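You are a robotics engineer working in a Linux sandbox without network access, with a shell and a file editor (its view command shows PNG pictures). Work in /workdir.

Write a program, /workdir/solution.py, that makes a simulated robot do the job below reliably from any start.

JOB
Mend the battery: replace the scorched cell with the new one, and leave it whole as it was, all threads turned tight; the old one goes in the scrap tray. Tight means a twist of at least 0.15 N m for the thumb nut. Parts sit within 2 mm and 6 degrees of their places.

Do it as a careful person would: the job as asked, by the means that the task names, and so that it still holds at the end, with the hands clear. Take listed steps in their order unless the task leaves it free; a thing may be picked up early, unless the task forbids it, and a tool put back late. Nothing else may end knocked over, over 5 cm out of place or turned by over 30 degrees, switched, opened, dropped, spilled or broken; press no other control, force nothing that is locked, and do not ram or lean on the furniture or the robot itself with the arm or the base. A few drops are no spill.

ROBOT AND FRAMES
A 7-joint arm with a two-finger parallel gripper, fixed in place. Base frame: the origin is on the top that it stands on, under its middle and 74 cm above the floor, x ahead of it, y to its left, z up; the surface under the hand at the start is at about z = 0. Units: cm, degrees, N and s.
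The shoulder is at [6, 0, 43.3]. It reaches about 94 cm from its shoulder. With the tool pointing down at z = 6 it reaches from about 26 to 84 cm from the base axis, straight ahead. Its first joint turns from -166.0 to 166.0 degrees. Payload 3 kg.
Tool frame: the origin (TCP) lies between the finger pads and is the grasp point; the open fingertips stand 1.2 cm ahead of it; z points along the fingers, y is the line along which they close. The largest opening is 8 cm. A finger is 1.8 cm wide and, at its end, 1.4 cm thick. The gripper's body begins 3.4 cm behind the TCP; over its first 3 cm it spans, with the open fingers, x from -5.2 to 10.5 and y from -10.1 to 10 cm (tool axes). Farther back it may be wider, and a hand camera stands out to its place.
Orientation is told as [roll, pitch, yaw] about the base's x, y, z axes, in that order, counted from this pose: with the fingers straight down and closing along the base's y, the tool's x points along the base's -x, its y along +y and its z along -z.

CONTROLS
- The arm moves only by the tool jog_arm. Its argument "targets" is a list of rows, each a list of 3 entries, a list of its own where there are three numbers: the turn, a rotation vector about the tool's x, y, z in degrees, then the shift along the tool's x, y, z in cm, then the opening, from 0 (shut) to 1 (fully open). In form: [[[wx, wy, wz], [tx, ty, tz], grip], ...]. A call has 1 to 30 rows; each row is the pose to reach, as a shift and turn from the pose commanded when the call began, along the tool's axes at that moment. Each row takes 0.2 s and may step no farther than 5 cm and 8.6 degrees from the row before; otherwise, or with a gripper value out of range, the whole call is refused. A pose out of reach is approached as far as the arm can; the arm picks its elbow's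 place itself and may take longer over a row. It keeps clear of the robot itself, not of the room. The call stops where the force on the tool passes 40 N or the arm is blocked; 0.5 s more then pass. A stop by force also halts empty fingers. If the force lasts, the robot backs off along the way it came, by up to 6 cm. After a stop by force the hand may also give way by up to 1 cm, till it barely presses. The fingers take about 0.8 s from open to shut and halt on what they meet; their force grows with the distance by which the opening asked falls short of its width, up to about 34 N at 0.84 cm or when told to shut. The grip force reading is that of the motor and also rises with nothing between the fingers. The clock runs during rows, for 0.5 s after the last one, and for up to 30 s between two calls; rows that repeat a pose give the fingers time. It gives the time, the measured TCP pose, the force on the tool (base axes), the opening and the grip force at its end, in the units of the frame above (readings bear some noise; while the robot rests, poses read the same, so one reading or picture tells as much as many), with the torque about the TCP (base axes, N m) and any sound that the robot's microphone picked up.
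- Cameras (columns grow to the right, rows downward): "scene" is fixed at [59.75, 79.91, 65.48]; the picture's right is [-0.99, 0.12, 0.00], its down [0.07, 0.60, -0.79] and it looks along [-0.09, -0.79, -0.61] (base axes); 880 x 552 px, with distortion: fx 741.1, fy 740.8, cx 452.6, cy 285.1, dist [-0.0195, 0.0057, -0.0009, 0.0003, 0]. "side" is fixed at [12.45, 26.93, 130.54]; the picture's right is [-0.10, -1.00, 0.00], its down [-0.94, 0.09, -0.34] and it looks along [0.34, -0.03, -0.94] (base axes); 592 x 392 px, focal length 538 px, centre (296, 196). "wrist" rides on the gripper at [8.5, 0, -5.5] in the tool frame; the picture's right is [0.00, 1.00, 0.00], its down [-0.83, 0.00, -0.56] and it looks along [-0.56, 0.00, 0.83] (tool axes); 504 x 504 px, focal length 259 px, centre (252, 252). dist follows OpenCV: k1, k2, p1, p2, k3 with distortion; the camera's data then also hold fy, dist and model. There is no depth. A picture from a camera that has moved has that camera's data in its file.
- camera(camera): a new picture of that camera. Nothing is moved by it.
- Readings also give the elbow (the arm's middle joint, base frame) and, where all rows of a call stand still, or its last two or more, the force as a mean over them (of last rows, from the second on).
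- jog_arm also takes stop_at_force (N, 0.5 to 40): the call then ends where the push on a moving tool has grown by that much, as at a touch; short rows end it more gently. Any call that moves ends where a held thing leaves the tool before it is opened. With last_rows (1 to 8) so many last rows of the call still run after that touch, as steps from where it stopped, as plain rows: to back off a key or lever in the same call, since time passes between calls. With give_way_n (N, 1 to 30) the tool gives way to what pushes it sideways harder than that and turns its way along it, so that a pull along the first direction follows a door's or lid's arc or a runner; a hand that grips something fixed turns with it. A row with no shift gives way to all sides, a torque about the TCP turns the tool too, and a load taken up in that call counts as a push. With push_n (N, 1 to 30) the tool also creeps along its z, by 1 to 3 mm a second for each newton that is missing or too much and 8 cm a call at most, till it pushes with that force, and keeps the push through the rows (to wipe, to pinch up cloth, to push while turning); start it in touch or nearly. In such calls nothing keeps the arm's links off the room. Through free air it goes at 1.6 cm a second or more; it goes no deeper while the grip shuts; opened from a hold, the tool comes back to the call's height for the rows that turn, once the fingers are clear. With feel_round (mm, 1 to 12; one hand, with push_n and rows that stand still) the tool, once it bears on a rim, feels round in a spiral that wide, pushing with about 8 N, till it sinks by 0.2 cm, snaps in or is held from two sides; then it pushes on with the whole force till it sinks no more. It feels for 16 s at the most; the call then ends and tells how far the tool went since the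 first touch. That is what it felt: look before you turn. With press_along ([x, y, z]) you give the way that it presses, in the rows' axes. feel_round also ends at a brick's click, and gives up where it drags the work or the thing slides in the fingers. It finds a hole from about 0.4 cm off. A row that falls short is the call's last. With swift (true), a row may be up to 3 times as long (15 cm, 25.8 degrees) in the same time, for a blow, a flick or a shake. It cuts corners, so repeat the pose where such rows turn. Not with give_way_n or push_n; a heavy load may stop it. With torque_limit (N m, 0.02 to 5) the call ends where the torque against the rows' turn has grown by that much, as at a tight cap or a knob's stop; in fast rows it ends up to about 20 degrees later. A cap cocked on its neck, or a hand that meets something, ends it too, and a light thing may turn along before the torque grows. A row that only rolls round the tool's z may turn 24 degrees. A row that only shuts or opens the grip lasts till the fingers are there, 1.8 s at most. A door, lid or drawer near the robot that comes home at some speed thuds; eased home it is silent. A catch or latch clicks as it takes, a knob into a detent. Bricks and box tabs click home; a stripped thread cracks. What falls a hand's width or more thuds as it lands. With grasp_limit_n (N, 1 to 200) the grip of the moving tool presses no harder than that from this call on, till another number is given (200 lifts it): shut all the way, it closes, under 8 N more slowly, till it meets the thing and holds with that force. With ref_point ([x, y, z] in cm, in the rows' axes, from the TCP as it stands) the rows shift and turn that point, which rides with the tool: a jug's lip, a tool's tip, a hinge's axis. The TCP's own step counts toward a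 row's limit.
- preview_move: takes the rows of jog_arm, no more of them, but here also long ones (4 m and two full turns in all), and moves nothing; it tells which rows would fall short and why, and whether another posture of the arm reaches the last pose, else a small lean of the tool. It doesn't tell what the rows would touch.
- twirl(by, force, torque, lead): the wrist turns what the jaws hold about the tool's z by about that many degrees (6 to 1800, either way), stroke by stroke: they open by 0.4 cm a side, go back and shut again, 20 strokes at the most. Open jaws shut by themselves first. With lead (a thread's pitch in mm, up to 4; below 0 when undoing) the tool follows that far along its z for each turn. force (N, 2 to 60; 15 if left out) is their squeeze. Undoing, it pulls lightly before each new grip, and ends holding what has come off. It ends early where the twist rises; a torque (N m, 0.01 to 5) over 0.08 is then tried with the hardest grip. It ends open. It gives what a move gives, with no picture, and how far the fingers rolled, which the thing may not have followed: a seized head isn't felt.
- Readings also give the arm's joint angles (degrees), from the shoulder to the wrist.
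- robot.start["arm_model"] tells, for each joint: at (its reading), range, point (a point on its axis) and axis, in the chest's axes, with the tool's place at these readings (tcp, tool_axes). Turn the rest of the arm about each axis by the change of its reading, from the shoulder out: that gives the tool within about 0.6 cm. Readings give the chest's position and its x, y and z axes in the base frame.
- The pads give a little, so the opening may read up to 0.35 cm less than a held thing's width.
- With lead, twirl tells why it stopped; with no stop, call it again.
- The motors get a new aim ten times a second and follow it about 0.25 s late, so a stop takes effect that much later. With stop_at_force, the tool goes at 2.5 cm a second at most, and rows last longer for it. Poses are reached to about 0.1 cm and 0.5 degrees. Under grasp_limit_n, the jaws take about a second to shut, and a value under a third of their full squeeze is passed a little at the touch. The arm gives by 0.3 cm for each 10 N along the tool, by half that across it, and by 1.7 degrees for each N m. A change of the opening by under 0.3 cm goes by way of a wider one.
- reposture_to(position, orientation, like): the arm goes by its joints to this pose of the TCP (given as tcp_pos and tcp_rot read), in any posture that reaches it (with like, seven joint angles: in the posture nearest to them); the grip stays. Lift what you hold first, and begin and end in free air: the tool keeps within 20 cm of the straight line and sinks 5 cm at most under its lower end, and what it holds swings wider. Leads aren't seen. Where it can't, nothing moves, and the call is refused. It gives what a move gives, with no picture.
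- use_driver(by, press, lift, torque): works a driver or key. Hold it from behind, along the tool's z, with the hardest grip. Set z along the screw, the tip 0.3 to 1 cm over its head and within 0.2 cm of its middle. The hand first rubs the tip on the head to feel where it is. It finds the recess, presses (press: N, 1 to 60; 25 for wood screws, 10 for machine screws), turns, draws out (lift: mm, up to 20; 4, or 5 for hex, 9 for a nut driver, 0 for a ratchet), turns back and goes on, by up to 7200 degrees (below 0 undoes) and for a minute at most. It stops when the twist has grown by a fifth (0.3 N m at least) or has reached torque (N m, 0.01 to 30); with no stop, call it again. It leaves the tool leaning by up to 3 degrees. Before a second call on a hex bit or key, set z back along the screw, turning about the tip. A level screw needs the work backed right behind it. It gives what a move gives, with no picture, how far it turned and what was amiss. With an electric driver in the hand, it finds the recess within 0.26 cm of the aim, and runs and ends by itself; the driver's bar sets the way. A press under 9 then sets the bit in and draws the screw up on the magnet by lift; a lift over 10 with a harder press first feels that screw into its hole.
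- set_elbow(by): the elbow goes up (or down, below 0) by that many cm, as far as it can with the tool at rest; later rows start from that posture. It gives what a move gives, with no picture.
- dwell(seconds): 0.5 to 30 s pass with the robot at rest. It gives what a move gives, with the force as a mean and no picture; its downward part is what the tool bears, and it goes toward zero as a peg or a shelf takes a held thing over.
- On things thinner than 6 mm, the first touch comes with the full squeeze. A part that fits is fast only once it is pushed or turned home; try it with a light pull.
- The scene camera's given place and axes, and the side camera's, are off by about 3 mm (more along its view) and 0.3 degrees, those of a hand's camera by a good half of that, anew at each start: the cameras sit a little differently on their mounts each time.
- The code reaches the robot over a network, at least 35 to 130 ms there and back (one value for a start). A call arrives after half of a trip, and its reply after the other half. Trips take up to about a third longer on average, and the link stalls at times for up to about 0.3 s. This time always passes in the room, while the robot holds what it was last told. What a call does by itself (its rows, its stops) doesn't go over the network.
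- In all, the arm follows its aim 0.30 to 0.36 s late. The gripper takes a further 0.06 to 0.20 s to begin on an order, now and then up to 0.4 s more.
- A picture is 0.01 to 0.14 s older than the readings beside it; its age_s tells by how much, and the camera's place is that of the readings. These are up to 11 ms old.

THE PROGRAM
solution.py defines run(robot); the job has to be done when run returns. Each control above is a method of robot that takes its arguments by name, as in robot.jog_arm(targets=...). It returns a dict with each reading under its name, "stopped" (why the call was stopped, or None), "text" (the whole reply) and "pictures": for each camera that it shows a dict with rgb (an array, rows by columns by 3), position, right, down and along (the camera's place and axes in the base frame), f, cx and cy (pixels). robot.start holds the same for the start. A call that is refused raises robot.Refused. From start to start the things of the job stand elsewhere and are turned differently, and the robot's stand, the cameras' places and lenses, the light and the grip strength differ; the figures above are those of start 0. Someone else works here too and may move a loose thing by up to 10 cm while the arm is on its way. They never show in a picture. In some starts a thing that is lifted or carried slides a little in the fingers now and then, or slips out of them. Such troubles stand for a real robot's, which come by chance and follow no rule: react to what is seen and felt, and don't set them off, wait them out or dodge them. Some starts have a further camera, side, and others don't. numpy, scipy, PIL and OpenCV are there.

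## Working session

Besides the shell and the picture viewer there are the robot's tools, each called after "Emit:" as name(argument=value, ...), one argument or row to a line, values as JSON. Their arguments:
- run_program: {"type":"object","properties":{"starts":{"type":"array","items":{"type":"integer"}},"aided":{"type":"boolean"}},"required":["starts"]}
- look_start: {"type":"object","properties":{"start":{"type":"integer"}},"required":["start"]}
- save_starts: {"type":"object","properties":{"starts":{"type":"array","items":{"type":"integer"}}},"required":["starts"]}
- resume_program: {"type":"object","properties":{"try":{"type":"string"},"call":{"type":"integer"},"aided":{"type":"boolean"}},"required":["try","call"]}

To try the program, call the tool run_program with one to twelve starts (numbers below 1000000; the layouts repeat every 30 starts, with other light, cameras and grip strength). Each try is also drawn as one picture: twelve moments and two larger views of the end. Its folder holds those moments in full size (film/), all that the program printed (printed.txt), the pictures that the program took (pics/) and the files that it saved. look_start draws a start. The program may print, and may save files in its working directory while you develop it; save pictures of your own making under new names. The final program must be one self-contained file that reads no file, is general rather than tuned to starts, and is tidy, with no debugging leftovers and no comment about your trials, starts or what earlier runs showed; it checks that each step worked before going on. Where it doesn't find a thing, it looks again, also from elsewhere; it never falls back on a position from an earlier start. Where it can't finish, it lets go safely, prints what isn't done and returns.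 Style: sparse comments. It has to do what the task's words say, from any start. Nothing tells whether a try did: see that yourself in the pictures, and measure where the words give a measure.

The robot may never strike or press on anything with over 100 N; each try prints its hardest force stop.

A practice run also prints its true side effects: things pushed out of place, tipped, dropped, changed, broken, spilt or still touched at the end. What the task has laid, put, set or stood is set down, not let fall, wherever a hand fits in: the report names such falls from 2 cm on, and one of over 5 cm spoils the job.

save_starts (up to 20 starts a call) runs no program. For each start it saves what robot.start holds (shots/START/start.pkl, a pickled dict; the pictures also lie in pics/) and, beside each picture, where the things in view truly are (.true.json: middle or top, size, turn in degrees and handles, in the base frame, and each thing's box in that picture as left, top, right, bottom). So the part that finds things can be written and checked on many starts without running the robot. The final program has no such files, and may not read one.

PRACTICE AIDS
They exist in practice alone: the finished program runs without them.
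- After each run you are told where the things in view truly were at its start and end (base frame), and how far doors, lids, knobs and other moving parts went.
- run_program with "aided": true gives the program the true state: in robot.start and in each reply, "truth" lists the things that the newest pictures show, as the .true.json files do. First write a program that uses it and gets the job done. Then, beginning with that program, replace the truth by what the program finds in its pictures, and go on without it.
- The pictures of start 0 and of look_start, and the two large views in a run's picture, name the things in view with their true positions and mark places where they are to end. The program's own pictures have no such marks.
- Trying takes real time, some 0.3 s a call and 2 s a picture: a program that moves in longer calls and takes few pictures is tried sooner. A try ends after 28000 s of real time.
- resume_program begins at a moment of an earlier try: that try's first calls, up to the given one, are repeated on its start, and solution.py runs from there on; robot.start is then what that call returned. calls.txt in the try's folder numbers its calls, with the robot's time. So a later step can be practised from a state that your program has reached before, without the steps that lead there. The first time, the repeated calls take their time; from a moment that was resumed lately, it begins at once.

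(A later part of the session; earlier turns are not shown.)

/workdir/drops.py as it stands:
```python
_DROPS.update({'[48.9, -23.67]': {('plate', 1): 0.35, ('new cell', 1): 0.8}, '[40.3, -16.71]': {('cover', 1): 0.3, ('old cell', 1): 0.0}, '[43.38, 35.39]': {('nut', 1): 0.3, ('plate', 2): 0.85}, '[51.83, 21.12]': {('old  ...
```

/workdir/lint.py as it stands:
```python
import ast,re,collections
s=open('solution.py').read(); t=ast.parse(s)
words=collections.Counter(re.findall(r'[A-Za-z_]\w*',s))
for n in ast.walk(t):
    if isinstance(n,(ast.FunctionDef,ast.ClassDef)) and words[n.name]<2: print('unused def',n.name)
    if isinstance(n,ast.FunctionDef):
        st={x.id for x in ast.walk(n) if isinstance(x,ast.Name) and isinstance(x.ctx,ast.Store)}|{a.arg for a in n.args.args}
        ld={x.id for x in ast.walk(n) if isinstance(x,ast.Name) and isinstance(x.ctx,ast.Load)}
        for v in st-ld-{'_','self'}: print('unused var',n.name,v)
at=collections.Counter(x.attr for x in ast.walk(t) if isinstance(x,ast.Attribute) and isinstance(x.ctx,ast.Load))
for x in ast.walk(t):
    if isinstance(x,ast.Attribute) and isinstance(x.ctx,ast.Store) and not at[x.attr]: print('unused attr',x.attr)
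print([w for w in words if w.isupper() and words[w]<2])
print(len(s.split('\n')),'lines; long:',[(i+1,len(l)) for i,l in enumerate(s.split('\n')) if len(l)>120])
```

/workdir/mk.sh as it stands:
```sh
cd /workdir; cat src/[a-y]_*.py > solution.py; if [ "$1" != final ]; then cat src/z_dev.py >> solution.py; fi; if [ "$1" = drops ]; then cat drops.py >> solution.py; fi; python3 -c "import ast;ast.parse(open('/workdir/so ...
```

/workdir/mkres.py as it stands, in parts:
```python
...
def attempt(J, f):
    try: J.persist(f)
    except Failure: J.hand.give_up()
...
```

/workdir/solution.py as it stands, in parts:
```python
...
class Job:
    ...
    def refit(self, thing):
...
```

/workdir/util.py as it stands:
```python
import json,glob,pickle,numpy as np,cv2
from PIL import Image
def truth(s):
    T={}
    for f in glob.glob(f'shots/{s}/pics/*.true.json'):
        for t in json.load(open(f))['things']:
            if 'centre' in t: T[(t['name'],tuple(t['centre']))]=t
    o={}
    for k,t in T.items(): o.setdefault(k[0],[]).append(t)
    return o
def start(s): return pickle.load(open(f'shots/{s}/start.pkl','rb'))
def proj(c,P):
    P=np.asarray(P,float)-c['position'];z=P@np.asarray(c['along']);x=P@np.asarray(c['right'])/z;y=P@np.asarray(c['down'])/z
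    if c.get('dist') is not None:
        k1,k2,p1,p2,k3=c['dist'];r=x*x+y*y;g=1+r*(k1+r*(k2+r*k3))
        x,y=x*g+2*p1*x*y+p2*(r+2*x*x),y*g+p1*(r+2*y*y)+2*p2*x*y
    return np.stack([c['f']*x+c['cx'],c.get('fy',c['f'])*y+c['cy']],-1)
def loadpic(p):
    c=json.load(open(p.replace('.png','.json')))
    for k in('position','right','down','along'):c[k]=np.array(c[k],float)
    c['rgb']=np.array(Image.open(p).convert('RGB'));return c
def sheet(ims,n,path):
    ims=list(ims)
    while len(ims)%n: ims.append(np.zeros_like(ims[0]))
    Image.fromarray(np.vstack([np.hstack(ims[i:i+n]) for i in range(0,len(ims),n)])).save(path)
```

```bash
cd /workdir && cat mkres.py; bash mk.sh && python3 mkres.py lying <<'EOF'
attempt(J, lambda: J.refit(b.new_cell))
EOF
tail -8 solution.py | cut -c1-160; sed -n 374,379p runs/046_start72237/calls.txt | cut -c1-120
```

```text
import sys,pickle,subprocess,json,numpy as np
subprocess.run(['bash','mk.sh'])
S=pickle.load(open(f'snaps/{sys.argv[1]}.pkl','rb'))[0]; S.pop('state')
open('solution.py','a').write('_S = _json.loads(%r)\n'%json.dumps(S,default=lambda v:np.asarray(v).tolist())+'''
def toss(J, t, x, y, z, lean, yaw=0):
    b, h, a = J.bench, J.hand, J.arm
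    log('!! TOSS', t.kind); b.find_lost()
    if not h.pick(t, t.pose[2, :3]): log('!! no pick for toss'); return
    b.travel(tool_pose(b.spot(x, y * b.front, z), b.yaw + yaw, lean)); t.pose = a.tool @ b.in_hand
    b.held = None; a.jaws(a.opening + 1); b.lose(t); a.call('dwell', seconds=2)
def attempt(J, f):
    try: J.persist(f)
    except Failure: J.hand.give_up()
def run(robot):
    with suppress(_Cap): _test(robot)
def _test(robot):
    J = _restore(_Proxy(robot), _S); b = J.bench
'''+''.join('    '+l+'\n' for l in sys.stdin.read().split('\n')))
    try: J.persist(f)
    except Failure: J.hand.give_up()
def run(robot):
    with suppress(_Cap): _test(robot)
def _test(robot):
    J = _restore(_Proxy(robot), _S); b = J.bench
    attempt(J, lambda: J.refit(b.new_cell))
    
374 886.4 s camera
375 891.2 s jog_arm
376 891.3 s camera
377 895.0 s jog_arm
378 897.1 s jog_arm
379 897.2 s camera
```

Emit:
resume_program(
  try="046_start72237",
  call=376,
)

```text
start 72237: the program ran to its end; ended at 1100 s after 134 calls; force stops 0; side effects: none; picture: runs/047_start72237/film.png
truly, at the start (base frame, cm): new cell middle [66.8, 33.2, 4.7], turned -118.0 degrees; pack cover middle [52.7, 25.1, 7.0], turned -135.0 degrees; thumb nut middle [57.1, 29.5, 11.0], turned -135.0 degrees; thumb nut middle [48.3, 20.7, 11.0], turned -135.0 degrees; pack scrap top [41.0, 6.4, 1.8], turned -135.0 degrees; cell holder middle [52.7, 25.1, 6.3], turned -135.0 degrees; grey work board middle [52.7, 25.1, 1.4], turned -135.0 degrees; scrap tray middle [41.0, 6.4, 2.7], turned -135.0 degrees
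truly, at the end (base frame, cm): battery cell middle [55.7, 28.1, 5.1], turned -135.0 degrees; battery cell middle [54.1, 26.6, 5.1], turned -135.0 degrees; new cell middle [52.6, 25.1, 5.1], turned 78.0 degrees; battery cell middle [51.1, 23.5, 5.1], turned -135.0 degrees; battery cell middle [49.6, 22.0, 5.1], turned -135.0 degrees; contact plate middle [64.1, 44.9, 2.1], turned -135.0 degrees; pack cover middle [36.7, 24.0, 4.6], turned -135.0 degrees; thumb nut middle [54.7, 40.0, 2.1], turned -50.0 degrees; thumb nut middle [48.4, 12.3, 2.1], turned 39.0 degrees; scorched cell middle [40.4, 5.7, 2.7], turned -74.0 degrees; cell holder middle [52.6, 25.1, 6.3], turned -135.0 degrees; grey work board middle [52.7, 25.1, 1.4], turned -135.0 degrees; scrap tray middle [41.0, 6.4, 2.7], turned -135.0 degrees; leaflet middle [72.4, 4.6, 13.3], turned -136.0 degrees
```

```bash
cd /workdir && cp -r src src_v9 && bash mk.sh final && python3 lint.py; cp solution.py final_048.py; wc -l solution.py; awk 'length>120' solution.py | wc -l; grep -n -i "open(\|truth\|_log\|debug\|start [0-9]" solution.py; cat src/a_geometry.py | sed -n 20,200p
```

```text
['INTER_LINEAR', 'BORDER_REPLICATE', 'MORPH_OPEN', 'CC_STAT_AREA', 'TCP']
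1963 lines; long: []
1962 solution.py
0
norm = np.linalg.norm


def pose(at=(0, 0, 0), turn=(0, 0, 0)):
    out = np.eye(4)
    out[:3, :3] = cv2.Rodrigues(np.radians(np.array(turn, float)))[0]
    out[:3, 3] = at
    return out


def inverse(t):
    out = np.eye(4)
    out[:3, :3] = t[:3, :3].T
    out[:3, 3] = -t[:3, :3].T @ t[:3, 3]
    return out


def apply(t, points):
    return np.asarray(points, float) @ t[:3, :3].T + t[:3, 3]


def turn_of(t):
    return Rotation.from_matrix(t[:3, :3]).as_rotvec(degrees=True)


def moved(t, shift=(0, 0, 0), turn=(0, 0, 0)):
    """The pose shifted along the base's axes and turned about its own origin."""
    out = pose(turn=turn) @ t
    out[:3, 3] = t[:3, 3] + shift
    return out


def at_height(t, z):
    return moved(t, (z - t[2, 3]) * Z)


def angle(a, b):
    return np.degrees(np.arctan2(norm(np.cross(a, b)), np.dot(a, b)))


def swing(a, b):
    """The shortest turn from direction a to direction b."""
    axis = np.cross(a, b)
    return axis / max(norm(axis), 1e-9) * angle(a, b)


def bearing(v):
    return np.degrees(np.arctan2(v[1], v[0]))


def circle(n):
    a = np.arange(n) * 2 * np.pi / n
    return np.stack([np.cos(a), np.sin(a), 0 * a], 1)


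# ---------------------------------------------------------------- shapes

Solid = namedtuple("Solid", "round at half colour")


def box(at, half, colour=None):
    return Solid(False, np.array(at, float), np.array(half, float), colour)


def rod(at, radius, half, colour=None):
    return Solid(True, np.array(at, float), np.array([radius, radius, half], float), colour)


BOARD_TOP, BOARD_HALF = 1.4, np.array([33.0, 16.5])
STUD_X, WELL_PITCH = 6.22, 2.15
JIG_TOP, TRAY_FLOOR = 2.64, 1.8
CELL_ENDS = [rod((0, 0, s * 3.21), 0.91, 0.04) for s in (-1, 1)]

SHAPES = {
    "jig": [box((0, 0, 2.02), (8.27, 2.77, 0.62), "beige")],
    "holder": [box((0, 0, 3.2), (7.42, 1.9, 0.6))] + [part for x in (-STUD_X, STUD_X) for part in (
        rod((x, 0, 7.05), 0.24, 3.25), rod((x, 0, 10.7), 0.25, 0.4, "steel"), rod((x, 0, 11.15), 0.16, 0.05, "steel"))],
    "cell": [rod((0, 0, 0), 0.91, 3.25, "green")],
    "new cell": [rod((0, 0, 0), 0.91, 3.25, "blue")] + CELL_ENDS,
    "old cell": [rod((0, 0, 0), 0.91, 3.25, "burnt")] + CELL_ENDS,
    "plate": [box((0, 0, 0), (6.83, 1.2, 0.03), "green"), box((0, 0, 0.6), (1.4, 0.8, 0.57), "pale"),
              box((0, 0, -0.08), (6.7, 1.1, 0.05))],
    "cover": [box((0, 0, 0), (7.42, 1.89, 3.25), "beige")],
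    "nut": [rod((0, 0, 0.235), 1.145, 0.475, "gold"), rod((0, 0, -0.475), 0.6, 0.235, "gold")],
    "ring": [rod((0, 0, 0), 1.45, 0.7, "beige")],
    "tray": [box((0, 0, -1.1), (5.7, 3.95, 0.2), "red")]
    + [box((0, s * 4.1, 0), (5.7, 0.15, 1.3), "red") for s in (-1, 1)]
    + [box((s * 5.85, 0, 0), (0.15, 3.95, 1.3), "red") for s in (-1, 1)],
}
HOLES = {
    "nut": [((0, 0, s * 0.71), 0.27) for s in (-1, 1)],
    "plate": [((s * STUD_X, 0, 0.03), 0.33) for s in (-1, 1)],
    "cover": [((s * STUD_X, 0, 3.25), 0.33) for s in (-1, 1)],
}


def hand_shape(opening):
    fingers = [box((0, s * (opening / 2 + y), z), half) for s in (-1, 1) for y, z, half in (
        (0.7, 0.1, (0.92, 0.7, 1.1)), (1.15, -1.6, (1.05, 0.85, 0.7)), (1.45, -3.0, (1.1, 1.35, 0.8)))]
    return fingers + [box((0, 0, -7), (2.3, 10.3, 3.6)), box((-4, 0, -6.3), (1.4, 1.8, 2.4)),
                      box((9.2, 0, -6.6), (2.0, 1.5, 2.1)), box((5, 0, -8.3), (3, 0.8, 1.4)),
                      box((0, 0, -17), (4.8, 4.8, 6.5)), box((0, -6, -13.5), (4.5, 3.5, 2.5))]


def hull_points(solid):
    if solid.round:
        return solid.at + np.vstack([circle(16) + Z, circle(16) - Z]) * solid.half
    return solid.at + CORNERS * solid.half


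@lru_cache(None)
def skin(kind):
    """Points about half a centimetre apart all over a shape."""
    out = []
    for s in SHAPES[kind]:
        steps = [np.linspace(-1, 1, int(h / 0.28) + 2) for h in s.half]
        if s.round:
            grid = np.vstack([circle(12) + z * Z for z in steps[2]] + [Z, -Z])
        else:
            grid = np.stack(np.meshgrid(*steps), -1).reshape(-1, 3)
            grid = grid[abs(grid).max(1) > 0.999]
        out.append(s.at + grid * s.half)
    return np.vstack(out)


class Thing:
    def __init__(self, kind, place, solids=None):
        self.kind, self.pose = kind, place
        self.solids = SHAPES[kind] if solids is None else solids

    @property
    def at(self):
        return self.pose[:3, 3]

    def posed(self, place):
        return Thing(self.kind, place, self.solids)

    def corners(self):
        return apply(self.pose, np.vstack([hull_points(s) for s in self.solids]))

    def points(self):
        return apply(self.pose, skin(self.kind))

    def bottom(self):
        return self.corners()[:, 2].min()

    def distance(self, points):
        """How far the nearest of the points is from the thing; negative inside it."""
        local = apply(inverse(self.pose), points)
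        least = np.inf
        for s in self.solids:
            d = abs(local - s.at)
            if s.round:
                d = np.stack([np.hypot(d[:, 0], d[:, 1]), d[:, 2]], 1) - s.half[1:]
            else:
                d = d - s.half
            least = (norm(np.maximum(d, 0), axis=1) + np.minimum(d.max(1), 0)).min(initial=least)
        return least

    def hides(self, eye, points, margin):
        back = inverse(self.pose)
        eye = apply(back, eye)
        ray = apply(back, points) - eye
        ray[abs(ray) < 1e-9] = 1e-9
        hidden = np.zeros(len(ray), bool)
        for s in self.solids:
            o, half = eye - s.at, s.half + margin
            a, b = (-half - o) / ray, (half - o) / ray
            enter, leave = np.minimum(a, b).max(1), np.maximum(a, b).min(1)
            if s.round:
                q = (ray[:, :2] ** 2).sum(1)
                mid = -(ray[:, :2] @ o[:2]) / q
                root = np.sqrt(np.maximum(mid ** 2 - (o[:2] @ o[:2] - half[0] ** 2) / q, 0))
                enter, leave = np.maximum(enter, mid - root), np.minimum(leave, mid + root)
            hidden |= (enter < leave) & (enter < 1) & (leave > 0)
        return hidden
```

Emit:
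run_program(
  starts=[80010,81031,82052,83073,84094,85115,86136,87157,88178,89199,90220,91241],
)

```text
start 80010: the program ran to its end; ended at 1418 s after 493 calls; force stops 0; side effects: none; picture: runs/048_start80010/film.png
truly, at the start (base frame, cm): new cell middle [63.4, 29.7, 4.7], turned -144.0 degrees; pack cover middle [56.2, 21.6, 7.0], turned -135.0 degrees; thumb nut middle [60.6, 26.0, 11.0], turned -135.0 degrees; thumb nut middle [51.8, 17.2, 11.0], turned -135.0 degrees; pack scrap top [44.5, 2.8, 1.8], turned -135.0 degrees; scrap tray middle [44.5, 2.8, 2.7], turned -135.0 degrees; leaflet middle [75.3, -0.1, 13.3], turned -135.0 degrees; cell holder middle [56.2, 21.6, 6.3], turned -135.0 degrees; grey work board middle [56.2, 21.6, 1.4], turned -135.0 degrees
truly, at the end (base frame, cm): battery cell middle [59.2, 24.6, 5.1], turned -135.0 degrees; battery cell middle [57.7, 23.1, 5.1], turned -135.0 degrees; new cell middle [56.2, 21.6, 5.1], turned -145.0 degrees; battery cell middle [54.6, 20.1, 5.1], turned -135.0 degrees; battery cell middle [53.1, 18.5, 5.1], turned -136.0 degrees; contact plate middle [56.1, 21.5, 9.0], turned -136.0 degrees; pack cover middle [56.2, 21.5, 7.0], turned -136.0 degrees; thumb nut middle [60.6, 25.9, 11.0], turned -97.0 degrees; thumb nut middle [51.8, 17.2, 11.0], turned 5.0 degrees; scorched cell middle [43.3, 2.4, 2.7], turned 165.0 degrees; pack scrap top [44.5, 2.8, 1.8], turned -135.0 degrees; cell holder middle [56.2, 21.5, 6.3], turned -135.0 degrees; grey work board middle [56.2, 21.6, 1.4], turned -135.0 degrees; scrap tray middle [44.5, 2.8, 2.7], turned -135.0 degrees; leaflet middle [75.3, -0.1, 13.3], turned -135.0 degrees
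The battery is mended.

start 81031: the program ran to its end; ended at 956 s after 436 calls; force stops 0; side effects: none; picture: runs/048_start81031/film.png
truly, at the start (base frame, cm): new cell middle [53.0, 30.5, 4.7], turned -14.0 degrees; pack cover middle [49.1, 14.5, 7.0], turned -135.0 degrees; thumb nut middle [53.5, 18.9, 11.0], turned -135.0 degrees; thumb nut middle [44.8, 10.1, 11.0], turned -135.0 degrees; pack scrap top [37.5, -4.2, 1.8], turned -135.0 degrees; leaflet middle [68.5, -6.1, 13.3], turned -135.0 degrees; cell holder middle [49.1, 14.5, 6.3], turned -135.0 degrees; scrap tray middle [37.5, -4.2, 2.7], turned -135.0 degrees; grey work board middle [49.1, 14.5, 1.4], turned -135.0 degrees
truly, at the end (base frame, cm): pack cover middle [49.1, 14.5, 7.0], turned -135.0 degrees; thumb nut middle [61.8, 18.8, 2.1], turned -58.0 degrees; scorched cell middle [37.5, -3.7, 2.7], turned 167.0 degrees; pack scrap top [37.5, -4.2, 1.8], turned -135.0 degrees; cell holder middle [49.1, 14.5, 6.3], turned -135.0 degrees; grey work board middle [49.1, 14.5, 1.4], turned -135.0 degrees; leaflet middle [68.6, -6.1, 13.3], turned -135.0 degrees; scrap tray middle [37.5, -4.2, 2.7], turned -135.0 degrees
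Could not screw the first thumb nut tight: the hand cannot get at the nut.
Not done: screw the first thumb nut tight; screw the second thumb nut tight; check that the first thumb nut is still tight; check the cover and stand clear.

start 82052: the program ran to its end; ended at 1401 s after 488 calls; force stops 0; side effects: none; picture: runs/048_start82052/film.png
truly, at the start (base frame, cm): new cell middle [71.6, 32.6, 4.7], turned -15.0 degrees; pack cover middle [59.7, 18.0, 7.0], turned -135.0 degrees; thumb nut middle [64.1, 22.4, 11.0], turned -135.0 degrees; thumb nut middle [55.4, 13.7, 11.0], turned -135.0 degrees; pack scrap top [48.1, -0.7, 1.8], turned -135.0 degrees; cell holder middle [59.7, 18.0, 6.3], turned -135.0 degrees; grey work board middle [59.7, 18.0, 1.4], turned -135.0 degrees; scrap tray middle [48.1, -0.7, 2.7], turned -135.0 degrees
truly, at the end (base frame, cm): battery cell middle [62.8, 21.0, 5.1], turned -136.0 degrees; battery cell middle [61.2, 19.5, 5.1], turned -135.0 degrees; new cell middle [59.8, 18.0, 5.1], turned -15.0 degrees; battery cell middle [58.2, 16.5, 5.1], turned -135.0 degrees; battery cell middle [56.7, 15.0, 5.1], turned -135.0 degrees; contact plate middle [59.7, 18.0, 9.0], turned -135.0 degrees; pack cover middle [59.8, 18.0, 7.0], turned -135.0 degrees; thumb nut middle [64.1, 22.4, 11.0], turned 12.0 degrees; thumb nut middle [55.3, 13.6, 11.0], turned 6.0 degrees; scorched cell middle [48.2, -0.3, 2.7], turned 166.0 degrees; pack scrap top [48.1, -0.7, 1.8], turned -135.0 degrees; cell holder middle [59.7, 18.0, 6.3], turned -135.0 degrees; grey work board middle [59.7, 18.0, 1.4], turned -135.0 degrees; scrap tray middle [48.1, -0.7, 2.7], turned -135.0 degrees; leaflet middle [78.6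, -3.4, 13.3], turned -134.0 degrees
The battery is mended.

start 83073: the program ran to its end; ended at 1454 s after 527 calls; force stops 0; side effects: none; picture: runs/048_start83073/film.png
truly, at the start (base frame, cm): new cell middle [65.3, 33.7, 4.7], turned 33.0 degrees; pack cover middle [59.8, 18.0, 7.0], turned -135.0 degrees; thumb nut middle [64.1, 22.4, 11.0], turned -135.0 degrees; thumb nut middle [55.4, 13.6, 11.0], turned -135.0 degrees; pack scrap top [47.7, 18.1, 1.8], turned -142.0 degrees; leaflet middle [79.5, -1.7, 13.3], turned -135.0 degrees; scrap tray middle [47.7, 18.1, 2.7], turned -142.0 degrees; cell holder middle [59.8, 18.0, 6.3], turned -135.0 degrees; grey work board middle [59.8, 18.0, 1.4], turned -135.0 degrees
truly, at the end (base frame, cm): pack cover middle [59.7, 18.0, 7.0], turned -136.0 degrees; thumb nut middle [64.1, 22.3, 11.0], turned 108.0 degrees; thumb nut middle [55.3, 13.6, 11.0], turned -22.0 degrees; scorched cell middle [48.3, 18.1, 2.7], turned 67.0 degrees; pack scrap top [47.7, 18.1, 1.8], turned -142.0 degrees; cell holder middle [59.7, 18.0, 6.3], turned -135.0 degrees; grey work board middle [59.7, 18.0, 1.4], turned -135.0 degrees; scrap tray middle [47.7, 18.1, 2.7], turned -142.0 degrees; leaflet middle [79.5, -1.7, 13.3], turned -135.0 degrees
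The battery is mended.

start 84094: the program ran to its end; ended at 1431 s after 526 calls; force stops 0; side effects: none; picture: runs/048_start84094/film.png
truly, at the start (base frame, cm): new cell middle [50.3, 22.1, 4.7], turned -65.0 degrees; pack cover middle [56.2, 21.6, 7.0], turned -135.0 degrees; thumb nut middle [60.6, 26.0, 11.0], turned -135.0 degrees; thumb nut middle [51.8, 17.2, 11.0], turned -135.0 degrees; pack scrap top [44.4, 11.0, 1.8], turned 34.0 degrees; scrap tray middle [44.4, 11.0, 2.7], turned 34.0 degrees; cell holder middle [56.2, 21.6, 6.3], turned -135.0 degrees; grey work board middle [56.2, 21.6, 1.4], turned -135.0 degrees
truly, at the end (base frame, cm): battery cell middle [59.2, 24.6, 5.1], turned -135.0 degrees; battery cell middle [57.7, 23.1, 5.1], turned -135.0 degrees; new cell middle [56.2, 21.6, 5.1], turned 9.0 degrees; battery cell middle [54.6, 20.0, 5.1], turned -135.0 degrees; battery cell middle [53.1, 18.5, 5.1], turned -135.0 degrees; contact plate middle [56.2, 21.5, 9.0], turned -135.0 degrees; pack cover middle [56.2, 21.6, 7.0], turned -136.0 degrees; thumb nut middle [60.6, 25.9, 11.0], turned -95.0 degrees; thumb nut middle [51.8, 17.2, 11.0], turned -94.0 degrees; scorched cell middle [45.3, 10.9, 2.7], turned 64.0 degrees; pack scrap top [44.4, 11.0, 1.8], turned 34.0 degrees; cell holder middle [56.2, 21.5, 6.3], turned -135.0 degrees; grey work board middle [56.2, 21.6, 1.4], turned -135.0 degrees; scrap tray middle [44.4, 11.0, 2.7], turned 34.0 degrees; leaflet middle [76.0, 1.8, 13.3], turned -135.0 degrees
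The battery is mended.

start 85115: the program ran to its end; ended at 1429 s after 500 calls; force stops 0; side effects: none; picture: runs/048_start85115/film.png
truly, at the start (base frame, cm): new cell middle [74.8, 39.7, 4.7], turned -12.0 degrees; pack cover middle [56.2, 21.6, 7.0], turned -135.0 degrees; thumb nut middle [60.6, 26.0, 11.0], turned -135.0 degrees; thumb nut middle [51.8, 17.2, 11.0], turned -135.0 degrees; pack scrap top [44.5, 2.8, 1.8], turned -135.0 degrees; scrap tray middle [44.5, 2.8, 2.7], turned -135.0 degrees; cell holder middle [56.2, 21.6, 6.3], turned -135.0 degrees; leaflet middle [76.0, 1.8, 13.3], turned -135.0 degrees; grey work board middle [56.2, 21.6, 1.4], turned -135.0 degrees
truly, at the end (base frame, cm): battery cell middle [59.3, 24.5, 5.1], turned -135.0 degrees; battery cell middle [57.7, 23.0, 5.1], turned -135.0 degrees; new cell middle [56.2, 21.5, 5.1], turned -12.0 degrees; battery cell middle [54.7, 20.0, 5.1], turned -135.0 degrees; battery cell middle [53.1, 18.5, 5.1], turned -135.0 degrees; contact plate middle [56.2, 21.5, 9.0], turned -135.0 degrees; pack cover middle [56.2, 21.5, 7.0], turned -135.0 degrees; thumb nut middle [60.6, 25.9, 11.0], turned -92.0 degrees; thumb nut middle [51.8, 17.2, 11.0], turned 0.0 degrees; scorched cell middle [43.0, 2.0, 2.7], turned 164.0 degrees; pack scrap top [44.5, 2.8, 1.8], turned -135.0 degrees; cell holder middle [56.2, 21.5, 6.3], turned -135.0 degrees; grey work board middle [56.2, 21.6, 1.4], turned -135.0 degrees; leaflet middle [76.0, 1.8, 13.3], turned -135.0 degrees; scrap tray middle [44.5, 2.8, 2.7], turned -135.0 degrees
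The battery is mended.

start 86136: the program ran to its end; ended at 1351 s after 479 calls; force stops 0; side effects: none; picture: runs/048_start86136/film.png
truly, at the start (base frame, cm): new cell middle [61.1, 34.4, 4.7], turned -5.0 degrees; pack cover middle [59.7, 25.1, 7.0], turned -135.0 degrees; thumb nut middle [64.1, 29.5, 11.0], turned -135.0 degrees; thumb nut middle [55.4, 20.7, 11.0], turned -135.0 degrees; pack scrap top [52.5, 12.7, 1.8], turned 138.0 degrees
truly, at the end (base frame, cm): battery cell middle [62.8, 28.1, 5.1], turned -135.0 degrees; battery cell middle [61.2, 26.6, 5.1], turned -135.0 degrees; new cell middle [59.8, 25.0, 5.1], turned -36.0 degrees; battery cell middle [58.2, 23.6, 5.1], turned -135.0 degrees; battery cell middle [56.6, 22.1, 5.1], turned -135.0 degrees; contact plate middle [59.7, 25.0, 9.0], turned -135.0 degrees; pack cover middle [59.8, 25.1, 7.0], turned -135.0 degrees; thumb nut middle [64.1, 29.4, 11.0], turned 121.0 degrees; thumb nut middle [55.3, 20.7, 11.0], turned -9.0 degrees; scorched cell middle [51.5, 12.9, 2.7], turned -102.0 degrees; pack scrap top [52.5, 12.7, 1.8], turned 138.0 degrees; cell holder middle [59.7, 25.1, 6.3], turned -135.0 degrees; grey work board middle [59.7, 25.1, 1.4], turned -135.0 degrees; scrap tray middle [52.5, 12.7, 2.7], turned 138.0 degrees; leaflet middle [79.5, 5.3, 13.3], turned -135.0 degrees
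The battery is mended.

start 87157: the program ran to its end; ended at 1489 s after 521 calls; force stops 0; side effects: none; picture: runs/048_start87157/film.png
truly, at the start (base frame, cm): new cell middle [68.2, 41.9, 4.7], turned -147.0 degrees; pack cover middle [59.7, 25.1, 7.0], turned -135.0 degrees; thumb nut middle [64.1, 29.5, 11.0], turned -135.0 degrees; thumb nut middle [55.4, 20.7, 11.0], turned -135.0 degrees; pack scrap top [48.1, 6.4, 1.8], turned -135.0 degrees; scrap tray middle [48.1, 6.4, 2.7], turned -135.0 degrees; leaflet middle [79.0, 4.7, 13.3], turned -134.0 degrees; cell holder middle [59.7, 25.1, 6.3], turned -135.0 degrees; grey work board middle [59.7, 25.1, 1.4], turned -135.0 degrees
truly, at the end (base frame, cm): pack cover middle [59.7, 25.1, 7.0], turned -135.0 degrees; thumb nut middle [64.1, 29.4, 11.0], turned 102.0 degrees; thumb nut middle [55.3, 20.7, 11.0], turned 1.0 degrees; scorched cell middle [47.5, 4.9, 2.7], turned -76.0 degrees; pack scrap top [48.1, 6.4, 1.8], turned -135.0 degrees; cell holder middle [59.7, 25.1, 6.3], turned -135.0 degrees; grey work board middle [59.7, 25.1, 1.4], turned -135.0 degrees; leaflet middle [79.0, 4.7, 13.3], turned -134.0 degrees; scrap tray middle [48.1, 6.4, 2.7], turned -135.0 degrees
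The battery is mended.

start 88178: the program ran to its end; ended at 1437 s after 492 calls; force stops 0; side effects: none; picture: runs/048_start88178/film.png
truly, at the start (base frame, cm): new cell middle [53.2, 7.5, 4.7], turned -109.0 degrees; pack cover middle [59.7, 18.0, 7.0], turned -135.0 degrees; thumb nut middle [64.1, 22.4, 11.0], turned -135.0 degrees; thumb nut middle [55.4, 13.7, 11.0], turned -135.0 degrees; pack scrap top [48.1, -0.7, 1.8], turned -135.0 degrees
truly, at the end (base frame, cm): battery cell middle [62.8, 21.0, 5.1], turned -136.0 degrees; battery cell middle [61.2, 19.5, 5.1], turned -136.0 degrees; new cell middle [59.7, 18.0, 5.1], turned -109.0 degrees; battery cell middle [58.2, 16.5, 5.1], turned -135.0 degrees; battery cell middle [56.6, 15.0, 5.1], turned -135.0 degrees; contact plate middle [59.7, 18.0, 9.0], turned -136.0 degrees; pack cover middle [59.8, 17.9, 7.0], turned -136.0 degrees; thumb nut middle [64.1, 22.4, 11.0], turned 93.0 degrees; thumb nut middle [55.3, 13.7, 11.0], turned -86.0 degrees; scorched cell middle [47.4, 0.3, 2.7], turned 164.0 degrees; pack scrap top [48.1, -0.7, 1.8], turned -135.0 degrees; cell holder middle [59.7, 18.0, 6.3], turned -135.0 degrees; grey work board middle [59.7, 18.0, 1.4], turned -135.0 degrees; leaflet middle [79.5, -1.7, 13.3], turned -135.0 degrees; scrap tray middle [48.1, -0.7, 2.7], turned -135.0 degrees
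The battery is mended.

start 89199: the program ran to its end; ended at 1348 s after 488 calls; force stops 0; side effects: none; picture: runs/048_start89199/film.png
truly, at the start (base frame, cm): new cell middle [75.2, 44.2, 4.7], turned -151.0 degrees; pack cover middle [56.2, 28.6, 7.0], turned -135.0 degrees; thumb nut middle [60.6, 33.0, 11.0], turned -135.0 degrees; thumb nut middle [51.8, 24.3, 11.0], turned -135.0 degrees; pack scrap top [44.5, 9.9, 1.8], turned -135.0 degrees
truly, at the end (base frame, cm): battery cell middle [59.3, 31.6, 5.1], turned -135.0 degrees; battery cell middle [57.7, 30.1, 5.1], turned -135.0 degrees; new cell middle [56.3, 28.6, 5.1], turned -150.0 degrees; battery cell middle [54.7, 27.0, 5.1], turned -135.0 degrees; battery cell middle [53.2, 25.5, 5.1], turned -135.0 degrees; contact plate middle [56.2, 28.6, 9.0], turned -135.0 degrees; pack cover middle [56.3, 28.6, 7.0], turned -135.0 degrees; thumb nut middle [60.6, 33.0, 11.0], turned 16.0 degrees; thumb nut middle [51.8, 24.2, 11.0], turned -2.0 degrees; scorched cell middle [44.3, 8.2, 2.7], turned -75.0 degrees; pack scrap top [44.5, 9.9, 1.8], turned -135.0 degrees; cell holder middle [56.2, 28.6, 6.3], turned -135.0 degrees; grey work board middle [56.2, 28.6, 1.4], turned -135.0 degrees; leaflet middle [76.0, 8.9, 13.3], turned -135.0 degrees; scrap tray middle [44.5, 9.9, 2.7], turned -135.0 degrees
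The battery is mended.

start 90220: the program ran to its end; ended at 1195 s after 451 calls; force stops 0; side effects: none; picture: runs/048_start90220/film.png
truly, at the start (base frame, cm): new cell middle [78.2, 36.9, 4.7], turned -106.0 degrees; pack cover middle [59.7, 25.1, 7.0], turned -135.0 degrees; thumb nut middle [64.1, 29.5, 11.0], turned -135.0 degrees; thumb nut middle [55.4, 20.7, 11.0], turned -135.0 degrees; pack scrap top [62.3, 13.7, 1.8], turned 60.0 degrees; scrap tray middle [62.3, 13.7, 2.7], turned 60.0 degrees; leaflet middle [79.1, 3.9, 13.3], turned -136.0 degrees; cell holder middle [59.7, 25.1, 6.3], turned -135.0 degrees
truly, at the end (base frame, cm): pack cover middle [59.7, 25.1, 7.0], turned -134.0 degrees; thumb nut middle [65.9, 32.9, 2.1], turned 125.0 degrees; thumb nut middle [55.3, 20.7, 11.0], turned 15.0 degrees; scorched cell middle [61.8, 11.5, 2.7], turned 0.0 degrees; pack scrap top [62.3, 13.7, 1.8], turned 60.0 degrees; cell holder middle [59.7, 25.1, 6.3], turned -135.0 degrees; grey work board middle [59.7, 25.1, 1.4], turned -135.0 degrees; scrap tray middle [62.3, 13.7, 2.7], turned 60.0 degrees; leaflet middle [79.1, 3.9, 13.3], turned -136.0 degrees
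Could not screw the second thumb nut tight: the hand cannot get at the nut.
Not done: screw the second thumb nut tight; check that the first thumb nut is still tight; check the cover and stand clear.

start 91241: the program ran to its end; ended at 1402 s after 519 calls; force stops 0; side effects: none; picture: runs/048_start91241/film.png
truly, at the start (base frame, cm): new cell middle [67.2, 40.2, 4.7], turned 0.0 degrees; pack cover middle [56.2, 28.6, 7.0], turned -135.0 degrees; thumb nut middle [60.6, 33.0, 11.0], turned -135.0 degrees; thumb nut middle [51.8, 24.3, 11.0], turned -135.0 degrees; pack scrap top [44.5, 9.9, 1.8], turned -135.0 degrees; scrap tray middle [44.5, 9.9, 2.7], turned -135.0 degrees; leaflet middle [74.9, 7.8, 13.3], turned -136.0 degrees
truly, at the end (base frame, cm): battery cell middle [59.2, 31.6, 5.1], turned -135.0 degrees; battery cell middle [57.7, 30.1, 5.1], turned -136.0 degrees; new cell middle [56.2, 28.6, 5.1], turned 13.0 degrees; contact plate middle [56.2, 28.7, 9.0], turned -136.0 degrees; pack cover middle [56.2, 28.6, 7.0], turned -135.0 degrees; thumb nut middle [60.6, 33.0, 11.0], turned 102.0 degrees; thumb nut middle [51.8, 24.3, 11.0], turned 3.0 degrees; scorched cell middle [43.4, 9.6, 2.7], turned 106.0 degrees; pack scrap top [44.5, 9.9, 1.8], turned -135.0 degrees; cell holder middle [56.2, 28.6, 6.3], turned -135.0 degrees; grey work board middle [56.2, 28.6, 1.4], turned -135.0 degrees; leaflet middle [74.9, 7.8, 13.3], turned -136.0 degrees; scrap tray middle [44.5, 9.9, 2.7], turned -135.0 degrees
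The battery is mended.
```

View /workdir/runs/048_start81031/film.png

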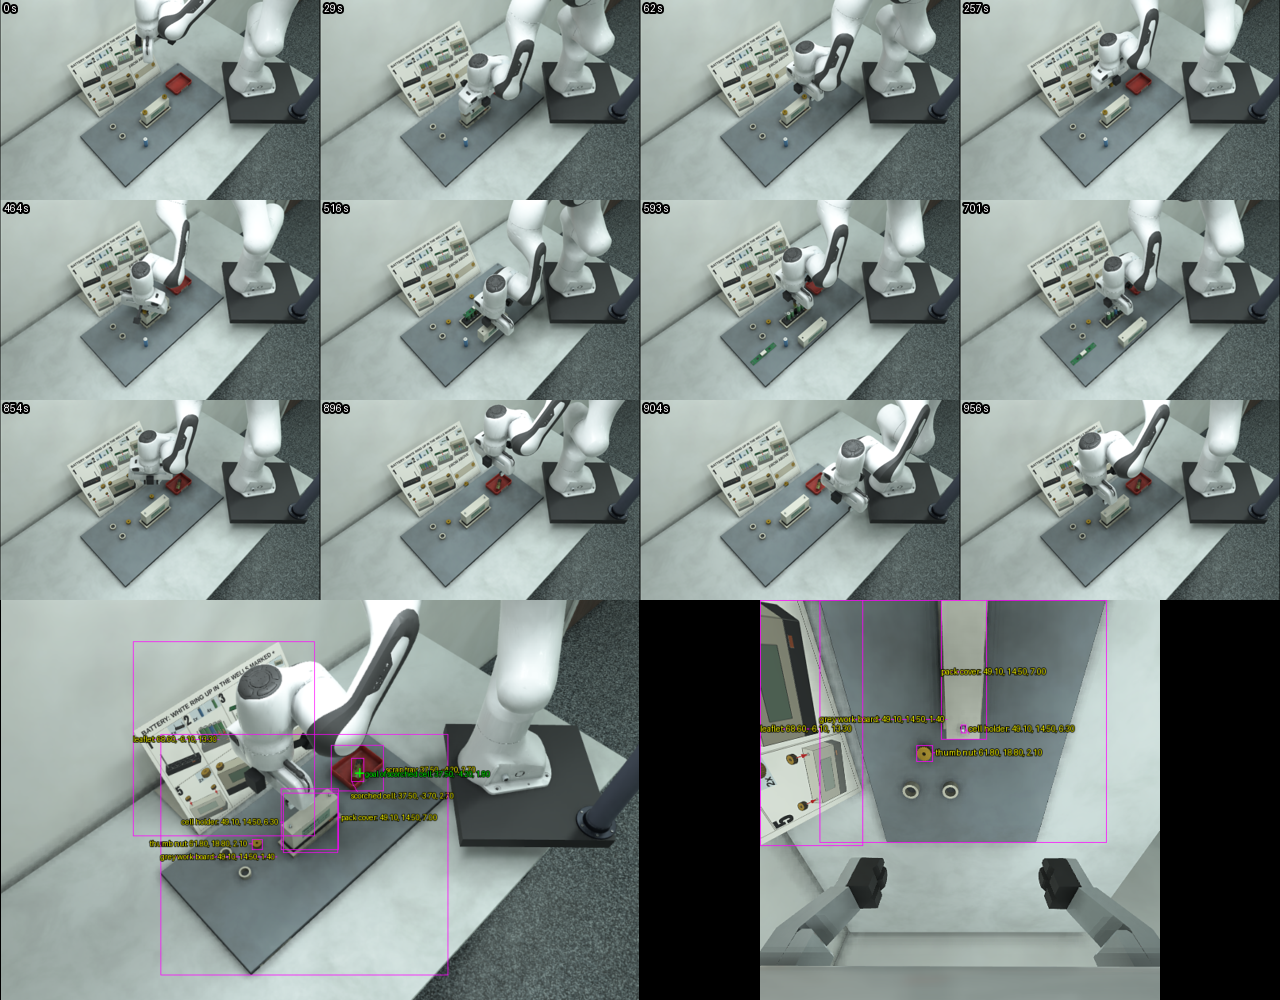

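View /workdir/runs/048_start90220/film.png

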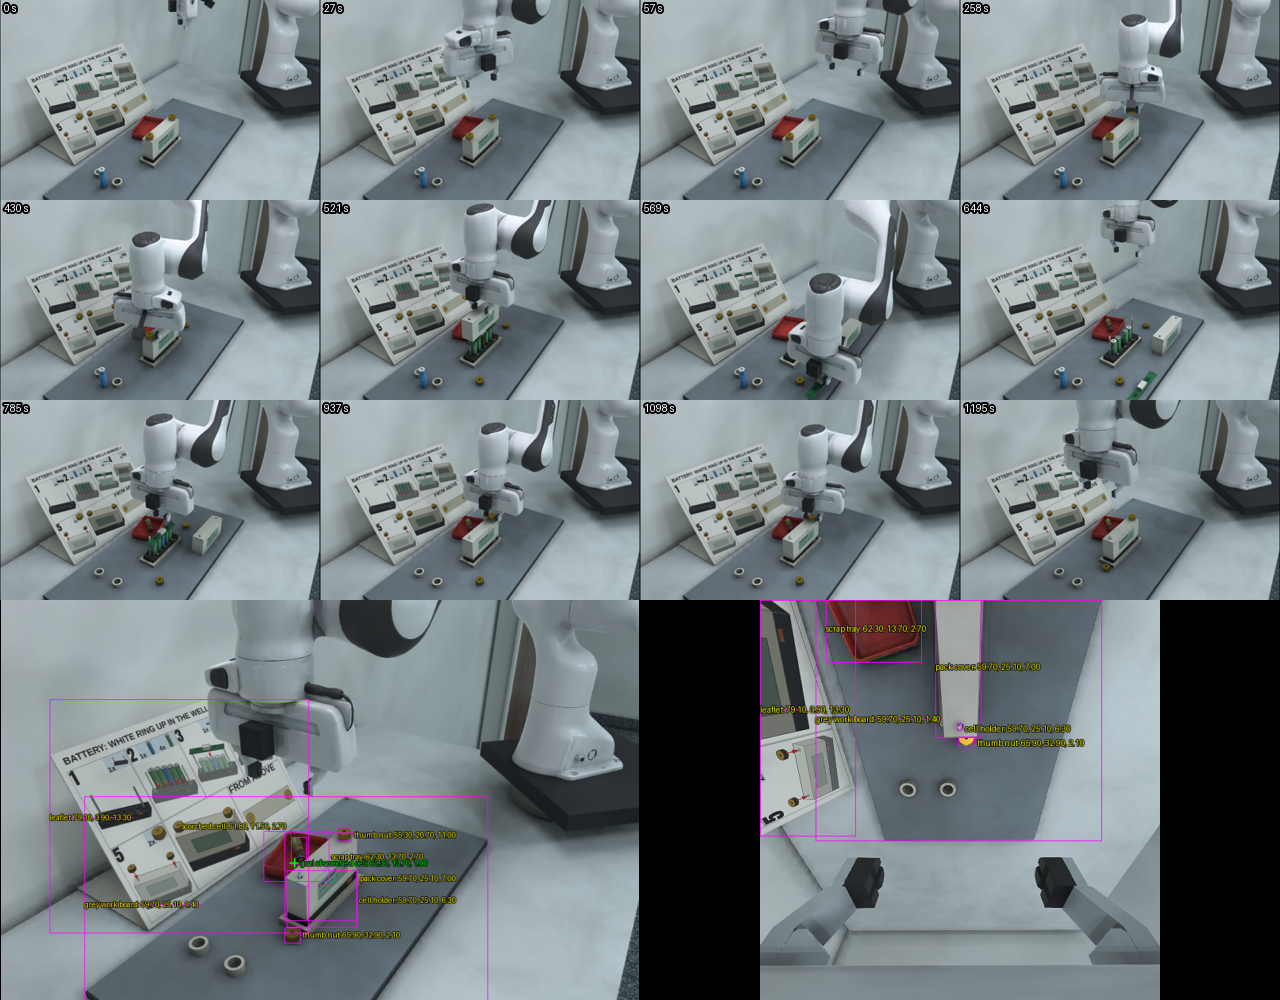

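```bash
cd /workdir && ls runs/048_start81031; cat mont.py cidx.py; grep -n "twirl\|dwell" runs/048_start81031/calls.txt | tail -5;  grep -n "twirl\|dwell" runs/048_start90220/calls.txt | tail -8; ls runs/048_start81031/pics | grep png | tail -3; ls runs/048_start90220/pics | grep png | tail -3
```

```text
calls.txt
film
film.png
pics
printed.txt
solution.py
import sys,cv2,numpy as np,glob
d=sys.argv[1]; names=sys.argv[3:]; W=int(sys.argv[2]); ims=[]
for n in names:
    f=glob.glob(f'{d}/pics/{n}_*.png')[0]; im=cv2.imread(f); k=W/max(im.shape[:2]); im=cv2.resize(im,None,fx=k,fy=k,interpolation=cv2.INTER_AREA)
    o=np.zeros((W,W,3),np.uint8); o[:im.shape[0],:im.shape[1]]=im[:W,:W]; cv2.putText(o,n,(5,20),0,0.7,(0,255,255),2); ims.append(o)
c=1600//W
while len(ims)%c: ims.append(ims[0]*0)
cv2.imwrite('view/m.png',np.vstack([np.hstack(ims[i:i+c]) for i in range(0,len(ims),c)]))
import sys,glob,os
d=sys.argv[1]; a,b=int(sys.argv[2]),int(sys.argv[3])
calls=[l.split() for l in open(d+'/calls.txt')]
pics=sorted([os.path.basename(p)[:-4] for p in glob.glob(d+'/pics/*.png') if not os.path.basename(p).startswith('000')],key=lambda s:int(s.split('_')[0]))
it=iter(pics); out=[]
for c in calls:
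    n=next(it) if c[3]=='camera' else c[3]
    if a<=int(c[0])<=b: out.append(f'{c[0]}@{c[1]}:{n}')
print(' '.join(out))
86:86 353.0 s twirl
87:87 416.9 s twirl
88:88 463.6 s twirl
204:204 617.9 s dwell
376:376 874.7 s dwell
57:57 255.3 s twirl
89:89 366.6 s twirl
90:90 430.1 s twirl
91:91 476.3 s twirl
206:206 636.5 s dwell
382:382 937.1 s twirl
400:400 1027.6 s twirl
401:401 1097.8 s twirl
449_wrist.png
451_wrist.png
453_wrist.png
470_wrist.png
472_wrist.png
474_wrist.png
```

```bash
cd /workdir && python3 cidx.py runs/048_start81031 360 440; python3 cidx.py runs/048_start90220 415 455; cat replay.py
```

```text
360@853.5:jog_arm 361@853.5:380_wrist 362@853.6:381_scene 363@854.8:jog_arm 364@856.7:jog_arm 365@856.7:384_wrist 366@858.3:jog_arm 367@860.2:jog_arm 368@861.8:jog_arm 369@862.9:jog_arm 370@864.2:jog_arm 371@864.2:390_wrist 372@865.8:jog_arm 373@865.8:392_wrist 374@868.7:jog_arm 375@871.2:jog_arm 376@874.7:dwell 377@876.6:jog_arm 378@880.4:jog_arm 379@881.9:jog_arm 380@882.0:399_wrist 381@885.8:jog_arm 382@885.8:401_wrist 383@887.6:jog_arm 384@889.8:jog_arm 385@891.7:jog_arm 386@891.7:405_wrist 387@891.8:406_scene 388@891.9:407_side 389@893.8:jog_arm 390@893.9:409_wrist 391@893.9:410_scene 392@894.0:411_side 393@896.4:jog_arm 394@896.4:413_wrist 395@896.5:414_scene 396@896.6:415_side 397@898.9:jog_arm 398@899.0:417_wrist 399@899.0:418_scene 400@899.1:419_side 401@901.7:jog_arm 402@901.7:421_wrist 403@901.8:422_scene 404@901.9:423_side 405@904.0:jog_arm 406@904.0:425_wrist 407@904.1:426_scene 408@904.2:427_side 409@908.8:jog_arm 410@910.5:set_elbow 411@912.0:jog_arm 412@912.1:431_wrist 413@912.1:432_scene 414@912.2:433_side 415@916.4:jog_arm 416@916.4:435_wrist 417@916.5:436_scene 418@916.6:437_side 419@921.4:jog_arm 420@923.3:jog_arm 421@923.3:440_wrist 422@925.3:jog_arm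 423@929.0:jog_arm 424@929.0:443_wrist 425@932.2:jog_arm 426@932.2:445_wrist 427@940.3:jog_arm 428@943.0:jog_arm 429@945.1:jog_arm 430@945.2:449_wrist 431@949.0:jog_arm 432@949.0:451_wrist 433@951.0:jog_arm 434@951.0:453_wrist 435@953.9:jog_arm 436@955.8:jog_arm
415@1123.5:jog_arm 416@1123.6:441_wrist 417@1126.2:jog_arm 418@1126.3:443_wrist 419@1126.4:444_scene 420@1128.1:jog_arm 421@1130.3:jog_arm 422@1130.4:447_wrist 423@1132.5:jog_arm 424@1134.3:jog_arm 425@1135.8:jog_arm 426@1138.0:jog_arm 427@1140.0:jog_arm 428@1140.1:453_wrist 429@1140.2:454_scene 430@1140.3:455_side 431@1144.0:jog_arm 432@1146.2:jog_arm 433@1146.2:458_wrist 434@1150.1:jog_arm 435@1151.9:jog_arm 436@1152.1:461_wrist 437@1154.0:jog_arm 438@1158.4:jog_arm 439@1160.0:set_elbow 440@1161.6:jog_arm 441@1161.7:466_wrist 442@1166.7:jog_arm 443@1171.7:jog_arm 444@1174.5:jog_arm 445@1174.6:470_wrist 446@1178.5:jog_arm 447@1178.6:472_wrist 448@1180.7:jog_arm 449@1180.8:474_wrist 450@1192.7:jog_arm 451@1194.7:jog_arm
import json,glob,os,sys,numpy as np,cv2,types
from util import *
class Stop(BaseException): pass
class Fake:
    class Refused(Exception): pass
    def __init__(s,folder,upto=10**9):
        s.R=[json.loads(l) for l in open(folder+'/replies.txt')]; s.upto=upto
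        s.files={c:sorted(glob.glob(f'{folder}/pics/*_{c}.png'),key=lambda p:int(os.path.basename(p).split('_')[0])) for c in('wrist','scene','side')}
        s.idx={c:0 for c in s.files}; s.n=0; s.path={}; s.start=s.reply(0)
    def reply(s,i):
        d=dict(s.R[i][2]); d['pictures']={}
        for c,(pos,age,chk) in d.pop('pics').items():
            for j in range(s.idx[c],len(s.files[c])):
                p=loadpic(s.files[c][j])
                if int(p['rgb'].astype(np.int64).sum())==chk: s.idx[c]=j; break
            else: raise RuntimeError(f'no picture for call {i} {c}')
            p['position']=np.array(pos); d['pictures'][c]=p; s.path[i,c]=s.files[c][j]
        return d
    def __getattr__(s,name):
        def f(**k):
            s.n+=1
            if s.n>s.upto or s.n>=len(s.R): raise Stop()
            if s.R[s.n][0]!=name or (name=='camera' and s.R[s.n][1]!=k): print('DIVERGED at',s.n,name,s.R[s.n][0]); raise Stop()
            return s.reply(s.n)
        return f
def module(path='solution.py'):
    os.environ['DEVLOG']='/tmp/replay_log.txt'; os.environ['DEVJ']='/dev/null'
    m=types.ModuleType('sol'); exec(compile(open(path).read(),path,'exec'),m.__dict__); return m
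def replay(folder,upto=10**9,path=None):
    """returns module, job, {call: Picture}"""
    m=module(path or folder+'/solution.py'); r=Fake(folder,upto); J=[]
    class Lazy(dict):
        def __getitem__(d,k):
            f,po,w,sc=dict.__getitem__(d,k); p=m.Picture(loadpic(f),sc); p.pose=po; p.white=w; return p
    P=Lazy()
    old=m.Bench.look
    def look(self,*a,**k):
        p=old(self,*a,**k); P[r.n]=(r.path[r.n,r.R[r.n][1]['camera']],p.pose,p.white,p.screens); return p
    m.Bench.look=look
    oi=m.Job.__init__
    def init(self,*a): J.append(self); oi(self,*a)
    m.Job.__init__=init
    try: m.run(r)
    except Stop: pass
    return m,J[0],P
def draw(p,things,votes=None,size=None):
    im=np.clip(p.rgb,0,255).astype(np.uint8).copy()
    if votes is not None:
        im[votes>0]=(im[votes>0]*0.3+np.array([255,0,255])*0.7).astype(np.uint8); im[votes==0]//=2
    for t in things:
        for o in p.outlines(t): cv2.polylines(im,[np.round(o*16).astype(np.int32)],True,(0,255,0) if t.kind not in('hand','arm') else (255,255,0),1,cv2.LINE_AA,4)
    if size:
        k=size/max(im.shape[:2]); im=cv2.resize(im,None,fx=k,fy=k,interpolation=cv2.INTER_AREA); o=np.zeros((size,size,3),np.uint8); o[:im.shape[0],:im.shape[1]]=im[:size,:size]; im=o
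    return im
```

```bash
cd /workdir && python3 mont.py runs/048_start81031 400 392 399 401 405 409 413 417 421 425 431 435 440 443 445 449 453 && cp view/m.png view/m1.png; python3 mont.py runs/048_start90220 400 441 443 447 453 454 458 461 466 470 472 474 444
```

```text
(no output)
```

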